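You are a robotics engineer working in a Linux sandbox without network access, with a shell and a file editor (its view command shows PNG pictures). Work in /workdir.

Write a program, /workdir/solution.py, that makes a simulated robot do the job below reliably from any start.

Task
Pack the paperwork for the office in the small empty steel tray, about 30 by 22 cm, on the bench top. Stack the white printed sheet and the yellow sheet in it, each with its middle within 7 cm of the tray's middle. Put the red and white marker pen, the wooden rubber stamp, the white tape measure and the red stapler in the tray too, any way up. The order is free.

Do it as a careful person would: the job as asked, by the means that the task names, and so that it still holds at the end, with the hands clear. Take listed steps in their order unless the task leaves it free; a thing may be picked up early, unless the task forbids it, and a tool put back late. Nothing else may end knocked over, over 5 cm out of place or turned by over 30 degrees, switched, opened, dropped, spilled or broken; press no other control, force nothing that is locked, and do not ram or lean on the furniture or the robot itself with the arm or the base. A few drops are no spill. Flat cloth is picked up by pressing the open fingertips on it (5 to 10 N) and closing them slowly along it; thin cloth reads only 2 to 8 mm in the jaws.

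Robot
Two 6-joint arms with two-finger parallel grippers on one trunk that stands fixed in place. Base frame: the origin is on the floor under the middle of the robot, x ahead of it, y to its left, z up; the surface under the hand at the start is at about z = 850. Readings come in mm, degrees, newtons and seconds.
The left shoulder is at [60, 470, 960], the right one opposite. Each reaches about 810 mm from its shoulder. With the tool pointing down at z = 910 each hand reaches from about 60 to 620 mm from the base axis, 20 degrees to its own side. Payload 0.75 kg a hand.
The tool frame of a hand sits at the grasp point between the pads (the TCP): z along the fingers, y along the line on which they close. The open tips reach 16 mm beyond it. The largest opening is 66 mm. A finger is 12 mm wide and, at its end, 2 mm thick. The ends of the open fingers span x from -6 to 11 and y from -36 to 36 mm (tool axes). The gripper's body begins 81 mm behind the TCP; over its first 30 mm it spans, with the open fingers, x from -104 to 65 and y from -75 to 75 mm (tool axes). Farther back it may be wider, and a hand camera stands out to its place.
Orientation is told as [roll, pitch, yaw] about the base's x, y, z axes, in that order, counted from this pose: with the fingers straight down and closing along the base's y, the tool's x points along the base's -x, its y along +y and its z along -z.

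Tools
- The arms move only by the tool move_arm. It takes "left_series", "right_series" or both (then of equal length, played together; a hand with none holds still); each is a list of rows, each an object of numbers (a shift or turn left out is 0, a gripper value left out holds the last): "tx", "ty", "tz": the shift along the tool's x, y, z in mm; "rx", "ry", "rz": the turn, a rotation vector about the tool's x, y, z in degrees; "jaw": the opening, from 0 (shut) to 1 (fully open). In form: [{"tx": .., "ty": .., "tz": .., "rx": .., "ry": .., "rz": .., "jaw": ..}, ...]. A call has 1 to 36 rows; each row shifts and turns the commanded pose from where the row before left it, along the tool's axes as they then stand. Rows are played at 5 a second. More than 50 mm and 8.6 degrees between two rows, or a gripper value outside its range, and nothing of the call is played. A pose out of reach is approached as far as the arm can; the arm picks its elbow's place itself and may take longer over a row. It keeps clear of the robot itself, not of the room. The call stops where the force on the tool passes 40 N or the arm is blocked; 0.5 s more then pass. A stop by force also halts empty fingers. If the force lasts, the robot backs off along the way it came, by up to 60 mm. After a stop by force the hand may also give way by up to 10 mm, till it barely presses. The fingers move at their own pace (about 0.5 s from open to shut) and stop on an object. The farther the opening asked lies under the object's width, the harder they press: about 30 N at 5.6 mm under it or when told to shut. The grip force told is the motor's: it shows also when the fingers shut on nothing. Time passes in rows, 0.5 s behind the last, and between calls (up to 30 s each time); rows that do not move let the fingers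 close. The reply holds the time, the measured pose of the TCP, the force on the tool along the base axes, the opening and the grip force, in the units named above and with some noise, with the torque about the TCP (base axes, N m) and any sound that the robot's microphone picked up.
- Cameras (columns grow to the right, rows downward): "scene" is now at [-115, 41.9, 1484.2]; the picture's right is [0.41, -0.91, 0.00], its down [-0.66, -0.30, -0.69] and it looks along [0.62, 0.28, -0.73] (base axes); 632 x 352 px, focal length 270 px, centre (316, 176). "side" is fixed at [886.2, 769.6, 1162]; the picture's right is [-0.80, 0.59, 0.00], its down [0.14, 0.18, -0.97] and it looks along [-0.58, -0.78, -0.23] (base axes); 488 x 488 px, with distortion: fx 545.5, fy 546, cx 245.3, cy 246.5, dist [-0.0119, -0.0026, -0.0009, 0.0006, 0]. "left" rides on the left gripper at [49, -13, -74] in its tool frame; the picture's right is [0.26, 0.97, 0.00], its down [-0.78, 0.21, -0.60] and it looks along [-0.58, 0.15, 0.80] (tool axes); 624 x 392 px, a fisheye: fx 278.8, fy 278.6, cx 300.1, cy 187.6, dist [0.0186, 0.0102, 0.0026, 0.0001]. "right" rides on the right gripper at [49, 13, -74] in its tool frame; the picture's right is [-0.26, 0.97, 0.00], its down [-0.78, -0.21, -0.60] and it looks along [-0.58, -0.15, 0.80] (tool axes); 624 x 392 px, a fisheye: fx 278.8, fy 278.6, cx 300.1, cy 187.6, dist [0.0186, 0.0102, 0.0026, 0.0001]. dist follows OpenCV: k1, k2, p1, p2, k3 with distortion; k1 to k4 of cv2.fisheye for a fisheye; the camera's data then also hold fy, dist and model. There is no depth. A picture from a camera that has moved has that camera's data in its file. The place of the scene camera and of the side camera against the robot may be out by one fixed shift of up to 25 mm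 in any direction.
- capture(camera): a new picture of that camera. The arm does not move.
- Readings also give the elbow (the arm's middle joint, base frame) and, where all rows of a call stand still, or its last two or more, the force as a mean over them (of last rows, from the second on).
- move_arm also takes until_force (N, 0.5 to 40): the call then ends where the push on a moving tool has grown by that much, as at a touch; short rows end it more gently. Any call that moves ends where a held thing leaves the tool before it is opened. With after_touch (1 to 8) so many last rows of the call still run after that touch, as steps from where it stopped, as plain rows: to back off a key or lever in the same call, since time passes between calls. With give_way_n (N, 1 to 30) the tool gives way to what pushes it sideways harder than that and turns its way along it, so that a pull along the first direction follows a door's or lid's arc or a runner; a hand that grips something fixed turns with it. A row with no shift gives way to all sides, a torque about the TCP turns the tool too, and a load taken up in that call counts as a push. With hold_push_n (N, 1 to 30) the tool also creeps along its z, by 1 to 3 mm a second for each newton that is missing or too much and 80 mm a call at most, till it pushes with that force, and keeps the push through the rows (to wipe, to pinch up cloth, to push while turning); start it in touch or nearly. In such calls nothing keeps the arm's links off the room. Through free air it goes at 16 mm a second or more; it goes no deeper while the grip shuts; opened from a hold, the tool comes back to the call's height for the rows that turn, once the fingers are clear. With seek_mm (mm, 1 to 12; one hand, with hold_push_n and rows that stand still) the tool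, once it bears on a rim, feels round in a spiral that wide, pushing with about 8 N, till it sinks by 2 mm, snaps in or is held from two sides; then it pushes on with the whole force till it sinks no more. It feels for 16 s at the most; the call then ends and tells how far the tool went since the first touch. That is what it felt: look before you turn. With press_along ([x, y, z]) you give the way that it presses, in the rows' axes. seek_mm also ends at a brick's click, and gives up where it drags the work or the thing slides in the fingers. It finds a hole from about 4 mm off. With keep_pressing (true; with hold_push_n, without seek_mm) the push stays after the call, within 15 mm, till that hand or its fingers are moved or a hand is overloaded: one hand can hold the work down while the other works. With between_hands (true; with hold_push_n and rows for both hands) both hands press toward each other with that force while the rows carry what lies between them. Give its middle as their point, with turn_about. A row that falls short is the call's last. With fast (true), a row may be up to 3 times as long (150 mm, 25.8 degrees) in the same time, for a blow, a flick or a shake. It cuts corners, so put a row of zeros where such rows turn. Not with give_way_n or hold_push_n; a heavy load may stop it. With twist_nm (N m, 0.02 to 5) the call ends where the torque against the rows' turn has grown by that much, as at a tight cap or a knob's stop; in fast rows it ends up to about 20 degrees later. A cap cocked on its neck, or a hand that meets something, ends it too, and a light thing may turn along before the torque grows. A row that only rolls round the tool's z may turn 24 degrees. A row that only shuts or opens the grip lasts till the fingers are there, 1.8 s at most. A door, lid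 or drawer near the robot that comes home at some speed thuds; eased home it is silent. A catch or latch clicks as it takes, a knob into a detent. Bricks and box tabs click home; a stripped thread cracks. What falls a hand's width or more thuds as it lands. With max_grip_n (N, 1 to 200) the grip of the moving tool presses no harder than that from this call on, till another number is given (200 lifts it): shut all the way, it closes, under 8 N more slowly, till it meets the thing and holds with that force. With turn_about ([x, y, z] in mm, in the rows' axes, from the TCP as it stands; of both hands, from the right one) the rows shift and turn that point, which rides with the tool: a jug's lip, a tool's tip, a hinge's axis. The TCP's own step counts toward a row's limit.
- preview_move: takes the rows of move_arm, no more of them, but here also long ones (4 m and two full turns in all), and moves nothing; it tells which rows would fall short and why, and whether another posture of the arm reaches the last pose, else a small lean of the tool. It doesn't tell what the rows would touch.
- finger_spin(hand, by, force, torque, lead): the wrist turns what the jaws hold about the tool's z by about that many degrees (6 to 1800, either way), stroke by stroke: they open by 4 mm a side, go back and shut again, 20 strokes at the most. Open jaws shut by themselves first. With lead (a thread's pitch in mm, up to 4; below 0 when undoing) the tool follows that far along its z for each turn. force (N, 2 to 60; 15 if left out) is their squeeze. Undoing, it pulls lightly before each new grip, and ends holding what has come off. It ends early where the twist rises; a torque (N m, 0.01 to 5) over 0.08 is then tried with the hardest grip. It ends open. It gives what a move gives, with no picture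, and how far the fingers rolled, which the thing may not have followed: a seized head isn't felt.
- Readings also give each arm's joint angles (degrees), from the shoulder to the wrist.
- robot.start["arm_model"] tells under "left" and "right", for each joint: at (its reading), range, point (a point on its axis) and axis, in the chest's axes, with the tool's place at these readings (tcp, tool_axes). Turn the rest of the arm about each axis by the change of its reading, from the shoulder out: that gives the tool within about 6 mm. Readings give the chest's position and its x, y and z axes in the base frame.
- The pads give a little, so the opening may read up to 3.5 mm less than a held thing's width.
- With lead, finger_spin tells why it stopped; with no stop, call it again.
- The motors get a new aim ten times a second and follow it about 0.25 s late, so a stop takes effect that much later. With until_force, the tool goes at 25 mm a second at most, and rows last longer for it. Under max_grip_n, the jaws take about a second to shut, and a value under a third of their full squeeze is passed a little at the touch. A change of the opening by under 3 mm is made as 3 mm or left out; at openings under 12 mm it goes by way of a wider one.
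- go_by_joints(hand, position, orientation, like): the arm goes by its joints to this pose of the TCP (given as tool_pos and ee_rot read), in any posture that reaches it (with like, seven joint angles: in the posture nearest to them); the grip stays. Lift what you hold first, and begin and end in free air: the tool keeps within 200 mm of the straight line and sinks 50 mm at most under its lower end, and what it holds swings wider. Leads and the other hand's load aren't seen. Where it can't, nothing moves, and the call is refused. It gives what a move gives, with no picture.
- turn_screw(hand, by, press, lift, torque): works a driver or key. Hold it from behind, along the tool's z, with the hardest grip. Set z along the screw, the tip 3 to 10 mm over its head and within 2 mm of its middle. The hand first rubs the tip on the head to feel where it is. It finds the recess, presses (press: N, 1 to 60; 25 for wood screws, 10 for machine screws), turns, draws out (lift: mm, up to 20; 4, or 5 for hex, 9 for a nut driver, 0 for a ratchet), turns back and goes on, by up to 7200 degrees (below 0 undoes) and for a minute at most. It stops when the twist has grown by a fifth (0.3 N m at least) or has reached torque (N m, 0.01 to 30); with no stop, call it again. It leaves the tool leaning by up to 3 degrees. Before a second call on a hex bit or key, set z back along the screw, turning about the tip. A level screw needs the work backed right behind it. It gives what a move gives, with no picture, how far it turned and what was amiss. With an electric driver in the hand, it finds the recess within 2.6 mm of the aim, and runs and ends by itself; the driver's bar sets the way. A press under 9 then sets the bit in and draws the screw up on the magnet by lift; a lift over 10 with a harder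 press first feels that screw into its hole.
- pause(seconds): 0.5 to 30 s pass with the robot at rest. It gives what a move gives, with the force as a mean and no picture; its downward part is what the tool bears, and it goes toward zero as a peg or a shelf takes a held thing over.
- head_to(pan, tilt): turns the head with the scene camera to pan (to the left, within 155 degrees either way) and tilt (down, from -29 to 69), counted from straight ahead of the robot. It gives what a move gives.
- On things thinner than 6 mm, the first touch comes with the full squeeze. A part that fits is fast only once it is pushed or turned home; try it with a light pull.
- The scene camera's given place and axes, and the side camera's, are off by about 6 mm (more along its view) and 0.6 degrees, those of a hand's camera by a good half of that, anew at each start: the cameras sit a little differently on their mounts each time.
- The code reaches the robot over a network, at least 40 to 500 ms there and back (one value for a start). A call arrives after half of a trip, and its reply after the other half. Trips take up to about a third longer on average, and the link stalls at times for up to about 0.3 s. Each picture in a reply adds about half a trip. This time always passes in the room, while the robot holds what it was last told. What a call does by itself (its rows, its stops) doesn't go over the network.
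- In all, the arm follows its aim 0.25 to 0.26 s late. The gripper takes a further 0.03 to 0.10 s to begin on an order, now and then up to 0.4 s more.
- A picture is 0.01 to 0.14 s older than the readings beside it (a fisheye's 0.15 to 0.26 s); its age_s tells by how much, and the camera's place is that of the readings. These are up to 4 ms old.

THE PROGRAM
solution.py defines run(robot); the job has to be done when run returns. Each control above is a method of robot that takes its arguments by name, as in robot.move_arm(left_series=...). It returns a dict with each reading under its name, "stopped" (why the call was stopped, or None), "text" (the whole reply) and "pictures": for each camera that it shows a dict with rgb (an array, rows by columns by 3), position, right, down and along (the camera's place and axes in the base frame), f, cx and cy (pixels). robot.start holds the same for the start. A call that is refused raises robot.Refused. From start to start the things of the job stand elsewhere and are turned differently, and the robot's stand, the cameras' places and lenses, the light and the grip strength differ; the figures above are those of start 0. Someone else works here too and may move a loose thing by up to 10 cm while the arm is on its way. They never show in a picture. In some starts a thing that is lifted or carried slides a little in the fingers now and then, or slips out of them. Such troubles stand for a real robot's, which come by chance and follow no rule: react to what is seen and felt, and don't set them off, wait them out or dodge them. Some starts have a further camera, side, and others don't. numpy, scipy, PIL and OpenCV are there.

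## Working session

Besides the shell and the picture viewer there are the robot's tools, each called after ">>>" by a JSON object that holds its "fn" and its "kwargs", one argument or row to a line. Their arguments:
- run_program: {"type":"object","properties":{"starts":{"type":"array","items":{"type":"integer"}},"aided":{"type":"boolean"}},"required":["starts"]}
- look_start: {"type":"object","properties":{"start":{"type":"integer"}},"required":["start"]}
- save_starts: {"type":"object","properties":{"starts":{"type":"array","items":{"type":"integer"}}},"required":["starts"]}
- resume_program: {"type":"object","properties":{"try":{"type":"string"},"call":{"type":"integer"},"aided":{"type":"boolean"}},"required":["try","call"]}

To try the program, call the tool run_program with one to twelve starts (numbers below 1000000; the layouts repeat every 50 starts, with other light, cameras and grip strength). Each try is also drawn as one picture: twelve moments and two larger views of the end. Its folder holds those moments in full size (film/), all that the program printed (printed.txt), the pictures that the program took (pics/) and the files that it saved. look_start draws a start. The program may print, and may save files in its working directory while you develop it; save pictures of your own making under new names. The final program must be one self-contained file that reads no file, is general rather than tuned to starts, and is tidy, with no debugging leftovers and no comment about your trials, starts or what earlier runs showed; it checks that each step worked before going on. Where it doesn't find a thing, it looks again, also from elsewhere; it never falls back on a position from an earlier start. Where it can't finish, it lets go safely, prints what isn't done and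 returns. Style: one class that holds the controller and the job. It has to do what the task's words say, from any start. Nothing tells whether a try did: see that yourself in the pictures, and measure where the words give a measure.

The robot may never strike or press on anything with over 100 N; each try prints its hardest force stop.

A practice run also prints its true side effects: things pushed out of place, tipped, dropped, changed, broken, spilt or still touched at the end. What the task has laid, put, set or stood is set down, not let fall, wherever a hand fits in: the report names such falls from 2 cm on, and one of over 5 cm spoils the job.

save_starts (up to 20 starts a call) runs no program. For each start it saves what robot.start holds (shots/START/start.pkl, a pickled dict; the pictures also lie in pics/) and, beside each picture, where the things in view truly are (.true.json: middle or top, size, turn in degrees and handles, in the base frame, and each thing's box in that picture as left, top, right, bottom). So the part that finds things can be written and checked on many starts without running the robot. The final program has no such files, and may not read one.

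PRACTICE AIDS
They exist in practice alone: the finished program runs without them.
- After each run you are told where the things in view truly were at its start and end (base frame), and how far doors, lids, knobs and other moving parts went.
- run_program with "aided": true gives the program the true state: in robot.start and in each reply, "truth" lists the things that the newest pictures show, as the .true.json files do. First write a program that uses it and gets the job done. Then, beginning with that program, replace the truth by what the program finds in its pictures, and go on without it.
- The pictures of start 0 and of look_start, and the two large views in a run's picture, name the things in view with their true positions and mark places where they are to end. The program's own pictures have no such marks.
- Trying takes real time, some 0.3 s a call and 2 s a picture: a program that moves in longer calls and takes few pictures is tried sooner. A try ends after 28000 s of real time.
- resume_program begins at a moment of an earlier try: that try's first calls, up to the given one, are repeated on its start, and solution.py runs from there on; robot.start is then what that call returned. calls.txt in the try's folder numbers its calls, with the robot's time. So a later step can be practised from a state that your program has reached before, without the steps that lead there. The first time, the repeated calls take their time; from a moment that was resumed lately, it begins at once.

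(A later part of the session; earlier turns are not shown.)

```bash
cd /workdir && cat src/20_camera.py src/30_find.py
```

```text
    # ------------------------------------------------------------------ cameras

    @staticmethod
    def picture_axes(picture):
        return Rotation.from_matrix(np.array([picture["right"], picture["down"], picture["along"]]).T).as_matrix()

    def look(self, camera):
        """Takes a picture and returns it as a view with its calibrated camera pose."""
        picture = self.robot.capture(camera=camera)["pictures"][camera]
        view = SimpleNamespace(
            camera=camera, rgb=np.ascontiguousarray(picture["rgb"], np.uint8),
            focal=np.array([picture["f"], picture.get("fy", picture["f"])]),
            centre=np.array([picture["cx"], picture["cy"]]) - PIXEL_SHIFT,
            fisheye=picture["dist"] if picture.get("model") == "fisheye" else None,
            given=(np.array(picture["position"], float), self.picture_axes(picture)),
            joints=self.read_joints(camera) if camera in HANDS else None)
        view.place, view.axes = self.camera_pose(view, self.offsets.get(camera), np.zeros(6))
        view.clear = self.clear_pixels(view, self.reply.get(camera + "_width"))
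        return view

    def camera_pose(self, view, offsets, slack):
        """Where a view was taken, given joint offsets (6), mount errors (6) and a slack of its own (6)."""
        place, axes = view.given
        if view.camera in HANDS:
            tool, tool_axes = self.forward(view.camera, view.joints + offsets[:6])
            mount, mount_axes = self.mount[view.camera]
            place, axes = tool + tool_axes @ mount, tool_axes @ mount_axes
        return place + axes @ (offsets[6:9] + slack[:3]), axes @ self.twist(offsets[9:] + slack[3:])

    @staticmethod
    def project(view, points):
        """Pixel coordinates of points."""
        local = (np.asarray(points, np.float32) - view.place.astype(np.float32)) @ view.axes.astype(np.float32)
        if view.fisheye is None:
            scale = 1 / np.maximum(local[..., 2], 1)
        else:
            radius = np.hypot(local[..., 0], local[..., 1]) + 1e-6
            angle = np.arctan2(radius, local[..., 2])
            square = angle * angle
            k1, k2, k3, k4 = map(float, view.fisheye)
            scale = angle * (1 + square * (k1 + square * (k2 + square * (k3 + square * k4)))) / radius
        return local[..., :2] * scale[..., None] * view.focal.astype(np.float32) + view.centre.astype(np.float32)

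    @staticmethod
    def sample(image, pixels):
        """The image's values at a two-dimensional array of pixel coordinates; zero outside."""
        return cv2.remap(image, np.ascontiguousarray(pixels, np.float32), None, cv2.INTER_LINEAR)

    @staticmethod
    def grid(height):
        """The cells of the map of the bench, as points at one height."""
        x, y = np.meshgrid(*(MAP_ORIGIN[k] + CELL * np.arange(MAP_SHAPE[k]) for k in range(2)), indexing="ij")
        return np.stack([x, y, np.full_like(x, height)], -1).astype(np.float32)

    def clear_pixels(self, view, opening):
        """The pixels that show neither the fingers nor the black corners of a fisheye picture."""
        clear = np.ones(view.rgb.shape[:2], np.uint8)
        if view.camera in HANDS:
            rows, columns = np.indices(clear.shape)
            clear *= np.hypot(columns - view.centre[0], rows - view.centre[1]) < 1.1 * view.focal[0]
            place, axes = self.forward(view.camera, view.joints + self.offsets[view.camera][:6])
            finger = np.r_[FINGER, FINGER[-4:] - (0, 0, 35)] + (0, opening / 2, 0)
            for side, first in product((1, -1), (0, 4, 8)):
                corners = finger[first:first + 8] * (1, side, 1)
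                outline = self.project(view, place + ((corners + corners[:, None]) / 2).reshape(-1, 3) @ axes.T)
                cv2.fillConvexPoly(clear, cv2.convexHull(outline.astype(np.int32)), 0)
        return cv2.erode(clear, np.ones((13, 13)))

    # ------------------------------------------------------------------ calibration

    def bench_texture(self, view):
        """The view laid on the bench top, with its contrast evened out, and where it is usable."""
        points = self.grid(BENCH)
        pixels, rays = self.project(view, points), points - view.place
        grey = np.log(cv2.cvtColor(view.rgb, cv2.COLOR_RGB2GRAY).astype(np.float32) + 8)
        grey = self.sample(cv2.GaussianBlur(grey, (0, 0), 0.6), pixels)
        band = cv2.GaussianBlur(grey, (0, 0), 1) - cv2.GaussianBlur(grey, (0, 0), 3)
        band /= np.sqrt(cv2.GaussianBlur(band * band, (0, 0), 4) + 1e-4)
        steep = np.hypot(rays[..., 0], rays[..., 1]) < -1.6 * rays[..., 2]
        usable = cv2.erode(self.sample(view.clear, pixels) * steep, np.ones((9, 9)))
        return band * usable, usable

    @staticmethod
    def match_patches(first, second, search, half=14, spacing=14):
        """Pairs of map cells at which two bench textures show the same spot."""
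        shared = cv2.erode(first[1] & second[1], np.ones((2 * half + 1, 2 * half + 1)), borderValue=0)
        padded = np.pad(second[0], search)
        pairs = []
        for i, j in np.argwhere(shared[::spacing, ::spacing]) * spacing:
            patch = first[0][i - half:i + half + 1, j - half:j + half + 1]
            area = padded[i - half:i + half + 2 * search + 1, j - half:j + half + 2 * search + 1]
            score = cv2.matchTemplate(area, patch, cv2.TM_CCOEFF_NORMED)
            u, v = np.unravel_index(score.argmax(), score.shape)
            peak = score[u, v]
            if peak < 0.55 or min(u, v) == 0 or max(u, v) == 2 * search:
                continue
            du, dv = (0.5 * (a - b) / (a + b - 2 * peak - 1e-6)
                      for a, b in (score[[u - 1, u + 1], v], score[u, [v - 1, v + 1]]))
            score[max(u - 2, 0):u + 3, max(v - 2, 0):v + 3] = 0
            if score.max() < peak - 0.15:
                pairs.append([[i, j], [i + u + du - search, j + v + dv - search]])
        return np.reshape(pairs, (-1, 2, 2))

    def calibrate(self, views):
        """Finds the joint offsets and camera errors under which all views agree on the bench's texture."""
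        slack = np.zeros((len(views), 6))
        for search in (26, 6):
            textures = [self.bench_texture(view) for view in views]
            owners, rays = [], []
            for pair in combinations(range(len(views)), 2):
                cells = self.match_patches(textures[pair[0]], textures[pair[1]], search)
                points = np.insert(cells * CELL + MAP_ORIGIN, 2, BENCH, axis=2)
                owners += [pair] * len(cells)
                rays += list(np.stack([(points[:, k] - views[n].place) @ views[n].axes for k, n in enumerate(pair)], 1))
            if len(owners) < 30:
                return False
            misses = self.adjust(views, slack, np.array(owners), np.array(rays))
            for view, own in zip(views, slack):
                view.place, view.axes = self.camera_pose(view, self.offsets[view.camera], own)
        self.note("calibrated", len(misses), np.median(misses), self.offsets, slack.std(0))
        return np.median(misses) < 2

    def adjust(self, views, slack, owners, rays):
        """Robust least squares on pairs of rays that should meet on the bench; returns by how much they miss."""
        cameras = list(self.offsets)
        spread = np.r_[np.ravel([OFFSET_SPREAD[camera in HANDS] for camera in cameras]),
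                       np.tile(SLACK_SPREAD, len(views))]
        columns = np.array([np.r_[12 * cameras.index(view.camera) + np.arange(12),
                                  12 * len(cameras) + 6 * n + np.arange(6)] for n, view in enumerate(views)])[owners]

        def hits(nudge):
            poses = [self.camera_pose(view, self.offsets[view.camera] + nudge[:12], own + nudge[12:])
                     for view, own in zip(views, slack)]
            places, axes = (np.array(part)[owners] for part in zip(*poses))
            ways = np.einsum("nkij,nkj->nki", axes, rays)
            return (places + ways * (BENCH - places[..., 2:]) / ways[..., 2:])[..., :2]

        for tolerance in (30, 15, 8, 4, 2, 1, 1, 1):
            spots = hits(np.zeros(18))
            errors = spots[:, 0] - spots[:, 1]
            misses = np.linalg.norm(errors, axis=1)
            slopes = np.zeros((len(owners), 2, len(spread)))
            for k, nudge in enumerate(np.eye(18) * 1e-3):
                change = (hits(nudge) - spots) * 1e3
                for end, sign in enumerate((1, -1)):
                    slopes[np.arange(len(owners)), :, columns[:, end, k]] += sign * change[:, end]
            weights = 1 / np.hypot(tolerance, misses)
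            slopes = (slopes * weights[:, None, None]).reshape(-1, len(spread))
            values = np.r_[np.ravel(list(self.offsets.values())), slack.ravel()]
            values -= np.linalg.solve(slopes.T @ slopes + np.diag(spread ** -2),
                                      slopes.T @ (errors * weights[:, None]).ravel() + values / spread ** 2)
            self.offsets = dict(zip(cameras, values[:12 * len(cameras)].reshape(-1, 12)))
            slack[:] = values[12 * len(cameras):].reshape(-1, 6)
        return misses

    def survey(self):
        """Looks over the whole bench with the head and with each hand."""
        for hand in HANDS:
            self.travel(hand, PARKED, FULL_OPENING)
        self.reply = self.robot.head_to(pan=3, tilt=48)
        views = [self.look("scene")]
        for hand, joints in product(HANDS, SURVEY):
            self.travel(hand, joints)
            views.append(self.look(hand))
        return views

    def look_around(self, spot):
        """Three views of a spot from above, with the nearer hand."""
        hand = HANDS[int(spot[1] < 0)]
        target = np.r_[spot, BENCH] - SHOULDER[hand]
        reach, heading = np.hypot(*target[:2]), np.degrees(np.arctan2(target[1], target[0]))
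        views = []
        for aside, back, roll in ((-50, 40, -125), (0, 110, 0), (50, 40, 125))[::1 if self.goal[hand][5] < 0 else -1]:
            wrist = self.turn("z", heading) @ (np.clip(reach - back, 200, 505), aside, 285)
            x, y, z = target - wrist
            axes = self.turn("z", np.degrees(np.arctan2(y, x))) @ self.turn("y", np.degrees(np.arctan2(np.hypot(x, y), z)))
            joints = self.inverse(hand, SHOULDER[hand] + wrist + axes[:, 2] * HAND_LENGTH, axes)[0]
            self.travel(hand, np.clip(np.r_[joints[:5], roll], JOINT_LOW, JOINT_HIGH), FULL_OPENING)
            views.append(self.look(hand))
        return views

    # ------------------------------------------------------------------ finding things

    def colours(self, view):
        """For each colour of the models, how strongly each pixel shows it, judged against the grey of the bench."""
        if not hasattr(view, "colours"):
            logs = np.log(view.rgb.astype(np.float32) + 8)
            pixels = self.project(view, self.grid(BENCH)[50:280:4, ::4])
            samples = self.sample(logs, pixels)[self.sample(view.clear, pixels) > 0]
            red, green, blue = cv2.split(logs - np.median(samples if len(samples) else logs[view.clear > 0], 0))
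            light, redness, yellowness = (red + green + blue) / 3, red - green, green - blue
            slope = ndimage.gaussian_gradient_magnitude(light, 0.8)
            strengths = {
                "red": (redness - abs(yellowness) - 0.15) / 0.3,
                "wood": np.min([redness - 0.03, yellowness - 0.08, 0.42 - redness, 0.62 - yellowness], 0) / 0.08,
                "dark": (1 - np.tanh(light / 0.35 + 1)) / 2 - np.maximum(redness - 0.15, 0) / 0.2,
                "white": (light + 0.1) / 0.6,
                "edge": cv2.GaussianBlur(slope / (slope + 0.05), (0, 0), 1)}
            view.light = cv2.GaussianBlur(light, (0, 0), 0.7)
            view.colours = {colour: np.uint8(255 * np.clip(value, 0, 1)) for colour, value in strengths.items()}
        return view.colours

    @lru_cache(maxsize=None)
    def shape(self, kind, spacing=None):
        """A thing's parts as colours and surface points: so far apart, or else just enough for their outlines."""
        parts = []
        for colour, rounded, middle, half, pitch in PARTS[kind]:
            rounded = np.array([axis in rounded for axis in "xyz"])
            counts = 2 + 3 * rounded if spacing is None else 2 + np.int32(np.multiply(half, 2 / spacing))
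            points = np.array(list(product(*(np.linspace(-1, 1, count) for count in counts))))
            points = points[abs(points).max(1) == 1]
            if rounded.any():
                ring = points[:, rounded]
                points[:, rounded] *= (abs(ring).max(1) / (np.linalg.norm(ring, axis=1) + 1e-9))[:, None]
            parts.append((colour, middle + (points * half) @ self.turn("y", pitch).T))
        return parts

    def outline(self, kind, spacing=None):
        return np.concatenate([points for _, points in self.shape(kind, spacing)])

    def surface(self, thing, spacing=None):
        return thing.place + self.outline(thing.kind, spacing) @ thing.axes.T

    def lay(self, kind, attitude, spot=(0, 0), yaw=0.0):
        """A thing resting on the bench with its middle over a spot."""
        axes = self.turn("y", attitude[1]) @ self.turn("x", attitude[0])
        points = self.outline(kind) @ axes.T
        foot = np.r_[(points.min(0) + points.max(0))[:2] / 2, min(points[:, 2].min(), 0)]
        parts = [(colour, points @ axes.T - foot) for colour, points in self.shape(kind)]
        radius = np.linalg.norm((points - foot)[:, :2], axis=1).max()
        return SimpleNamespace(
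            kind=kind, attitude=attitude, spot=np.array(spot, float), yaw=yaw, parts=parts, score=0.0,
            place=np.r_[spot, BENCH] - self.turn("z", yaw) @ foot, axes=self.turn("z", yaw) @ axes,
            level=max(parts[0][1][:, 2].mean(), parts[0][1][:, 2].max() - 8), radius=radius, halo=max(6, radius / 10))

    def patterns(self, thing, yaws, eye, cell):
        """How a thing looks from an eye at each yaw, as part numbers drawn on the plane at the thing's level."""
        outlines, depths = [], []
        for _, points in thing.parts:
            rays = points @ self.turn("z", -yaws) - eye
            outlines.append((eye + rays * (thing.level - eye[2]) / np.minimum(rays[..., 2:], -30))[..., :2] / cell)
            depths.append(np.linalg.norm(rays.mean(1), axis=1))
        half = int(max(abs(outline).max() for outline in outlines) + thing.halo / cell) + 1
        drawings = np.zeros((len(yaws), 2 * half + 1, 2 * half + 1), np.uint8)
        for n, drawing in enumerate(drawings):
            for k in np.argsort([-depth[n] for depth in depths]):
                hull = cv2.convexHull(np.int32(16 * (outlines[k][n, :, ::-1] + half)))
                cv2.fillConvexPoly(drawing, hull, 1 + int(k), shift=4)
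        return half, drawings

    @staticmethod
    def coloured(thing, drawings, colour):
        return np.array([False] + [part[0] == colour for part in thing.parts])[drawings]

    @staticmethod
    def contrast(image, mask, clear, halo):
        """For each shift of a mask, how clearly it stands out from its halo (up to 1); and how much is in sight."""
        reach = 2 * round(halo) + 1
        ring = (cv2.dilate(np.uint8(mask), np.ones((reach, reach))) > mask) & clear
        inside = mask & clear
        if not ring.any() or not inside.any():
            return 0.0, 0.0
        kernel, image = np.float32(inside / inside.sum() - ring / ring.sum()) / 2, np.float32(image) / 255
        step, mean, square = (cv2.matchTemplate(values, weights, cv2.TM_CCORR)
                              for values, weights in ((image, kernel), (image, abs(kernel)), (image ** 2, abs(kernel))))
        return step / np.sqrt(square - mean ** 2 + 0.01), min(ring.sum(), inside.sum())

    def share_in_sight(self, view, thing):
        pixels = self.project(view, self.surface(thing, 20)[None])
        return self.sample(view.clear, pixels).mean()

    def fit(self, thing, views, yaws, search, cell):
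        """The thing shifted and turned so that it matches the views best."""
        yaws, steps = thing.yaw + np.array(yaws, float), round(search / cell)
        scores, weights = np.zeros((len(yaws), 2 * steps + 1, 2 * steps + 1)), np.full(len(yaws), 150 / cell ** 2)
        for view in views:
            half, drawings = self.patterns(thing, yaws, view.place - np.r_[thing.spot, BENCH], cell)
            cells = (np.moveaxis(np.indices([2 * (half + steps) + 1] * 2), 0, -1) - half - steps) * cell + thing.spot
            pixels = self.project(view, np.insert(cells, 2, BENCH + thing.level, axis=2))
            clear = self.sample(view.clear, pixels)
            for colour in dict(thing.parts):
                image = self.sample(self.colours(view)[colour], pixels) * clear
                for n, mask in enumerate(self.coloured(thing, drawings, colour)):
                    score, weight = self.contrast(image, mask, clear[steps:-steps, steps:-steps] > 0, thing.halo / cell)
                    scores[n] += weight * score
                    weights[n] += weight
        scores /= weights[:, None, None]
        n, i, j = np.unravel_index(scores.argmax(), scores.shape)
        best = self.lay(thing.kind, thing.attitude, thing.spot + (np.array([i, j]) - steps) * cell, yaws[n] % 360)
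        best.score = scores[n, i, j]
        return best

    def refine(self, thing, views, flips=(0,)):
        turn = np.degrees(1 / thing.radius)
        thing = self.fit(thing, views, np.add.outer(flips, turn * np.arange(-9, 10, 3)).ravel(), 16, 2.0)
        return self.fit(thing, views, turn * np.arange(-2, 3), 3, 1.0)

    def best_views(self, thing, views):
        """The few views that show a thing nearest and most fully."""
        rays = np.array([view.place - thing.place for view in views])
        shares = np.array([self.share_in_sight(view, thing) for view in views])
        worth = shares ** 2 * rays[:, 2] ** 2 / np.linalg.norm(rays, axis=1) ** 3
        return [views[n] for n in np.argsort(-worth)[:5] if shares[n] > 0.4]

    def guesses(self, thing, views, allowed, count):
        """The likeliest places of a thing, judged by its main colour in a mosaic of the views."""
        points, cell, colour = self.grid(BENCH + thing.level)[::2, ::2], 2 * CELL, thing.parts[0][0]
        mosaic, weights = np.zeros(points.shape[:2]), np.full(points.shape[:2], 1e-9)
        for view in views:
            pixels, rays = self.project(view, points), view.place - points
            weight = self.sample(view.clear, pixels) * (rays[..., 2] / np.linalg.norm(rays, axis=2)) ** 3
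            mosaic += weight * self.sample(self.colours(view)[colour], pixels)
            weights += weight
        yaws = np.arange(0, 360, 15) if thing.radius < 100 else np.arange(0, 180, 3)
        half, drawings = self.patterns(thing, yaws, np.array([0, 0, 1e5]), cell)
        mosaic = np.pad(mosaic / weights, half)
        pieces = [drawings == k for k in (1, 2, 3, 4)] if colour == "edge" else [self.coloured(thing, drawings, colour)]
        scores = np.array([np.min([self.contrast(mosaic, mask, True, thing.halo / cell)[0] for mask in masks], 0)
                           for masks in zip(*pieces)])
        best = np.where(allowed(points[..., :2]), scores.max(0), 0)
        for _ in range(count):
            i, j = np.unravel_index(best.argmax(), best.shape)
            if best[i, j] > 0.04:
                yield self.lay(thing.kind, thing.attitude, points[i, j, :2], yaws[scores[:, i, j].argmax()])
            best[np.linalg.norm(points - points[i, j], axis=2) < 45] = 0

    def find(self, kind, views, allowed):
        """The best match for a thing among the spots that are allowed, or None."""
        matches = []
        for attitude in ATTITUDES[kind]:
            for guess in self.guesses(self.lay(kind, attitude), views, allowed, GUESSES[kind]):
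                chosen = self.best_views(guess, views)
                matches.append(self.fit(guess, chosen[:3], range(0, 360, 18), 39, 3.0) if guess.radius < 100 else guess)
        matches = sorted(matches, key=lambda match: -match.score)[:2]
        matches = [self.refine(match, self.best_views(match, views), (0, 180) if match.radius < 100 else (0,)) for match in matches]
        return max(matches, key=lambda match: match.score, default=None)
```

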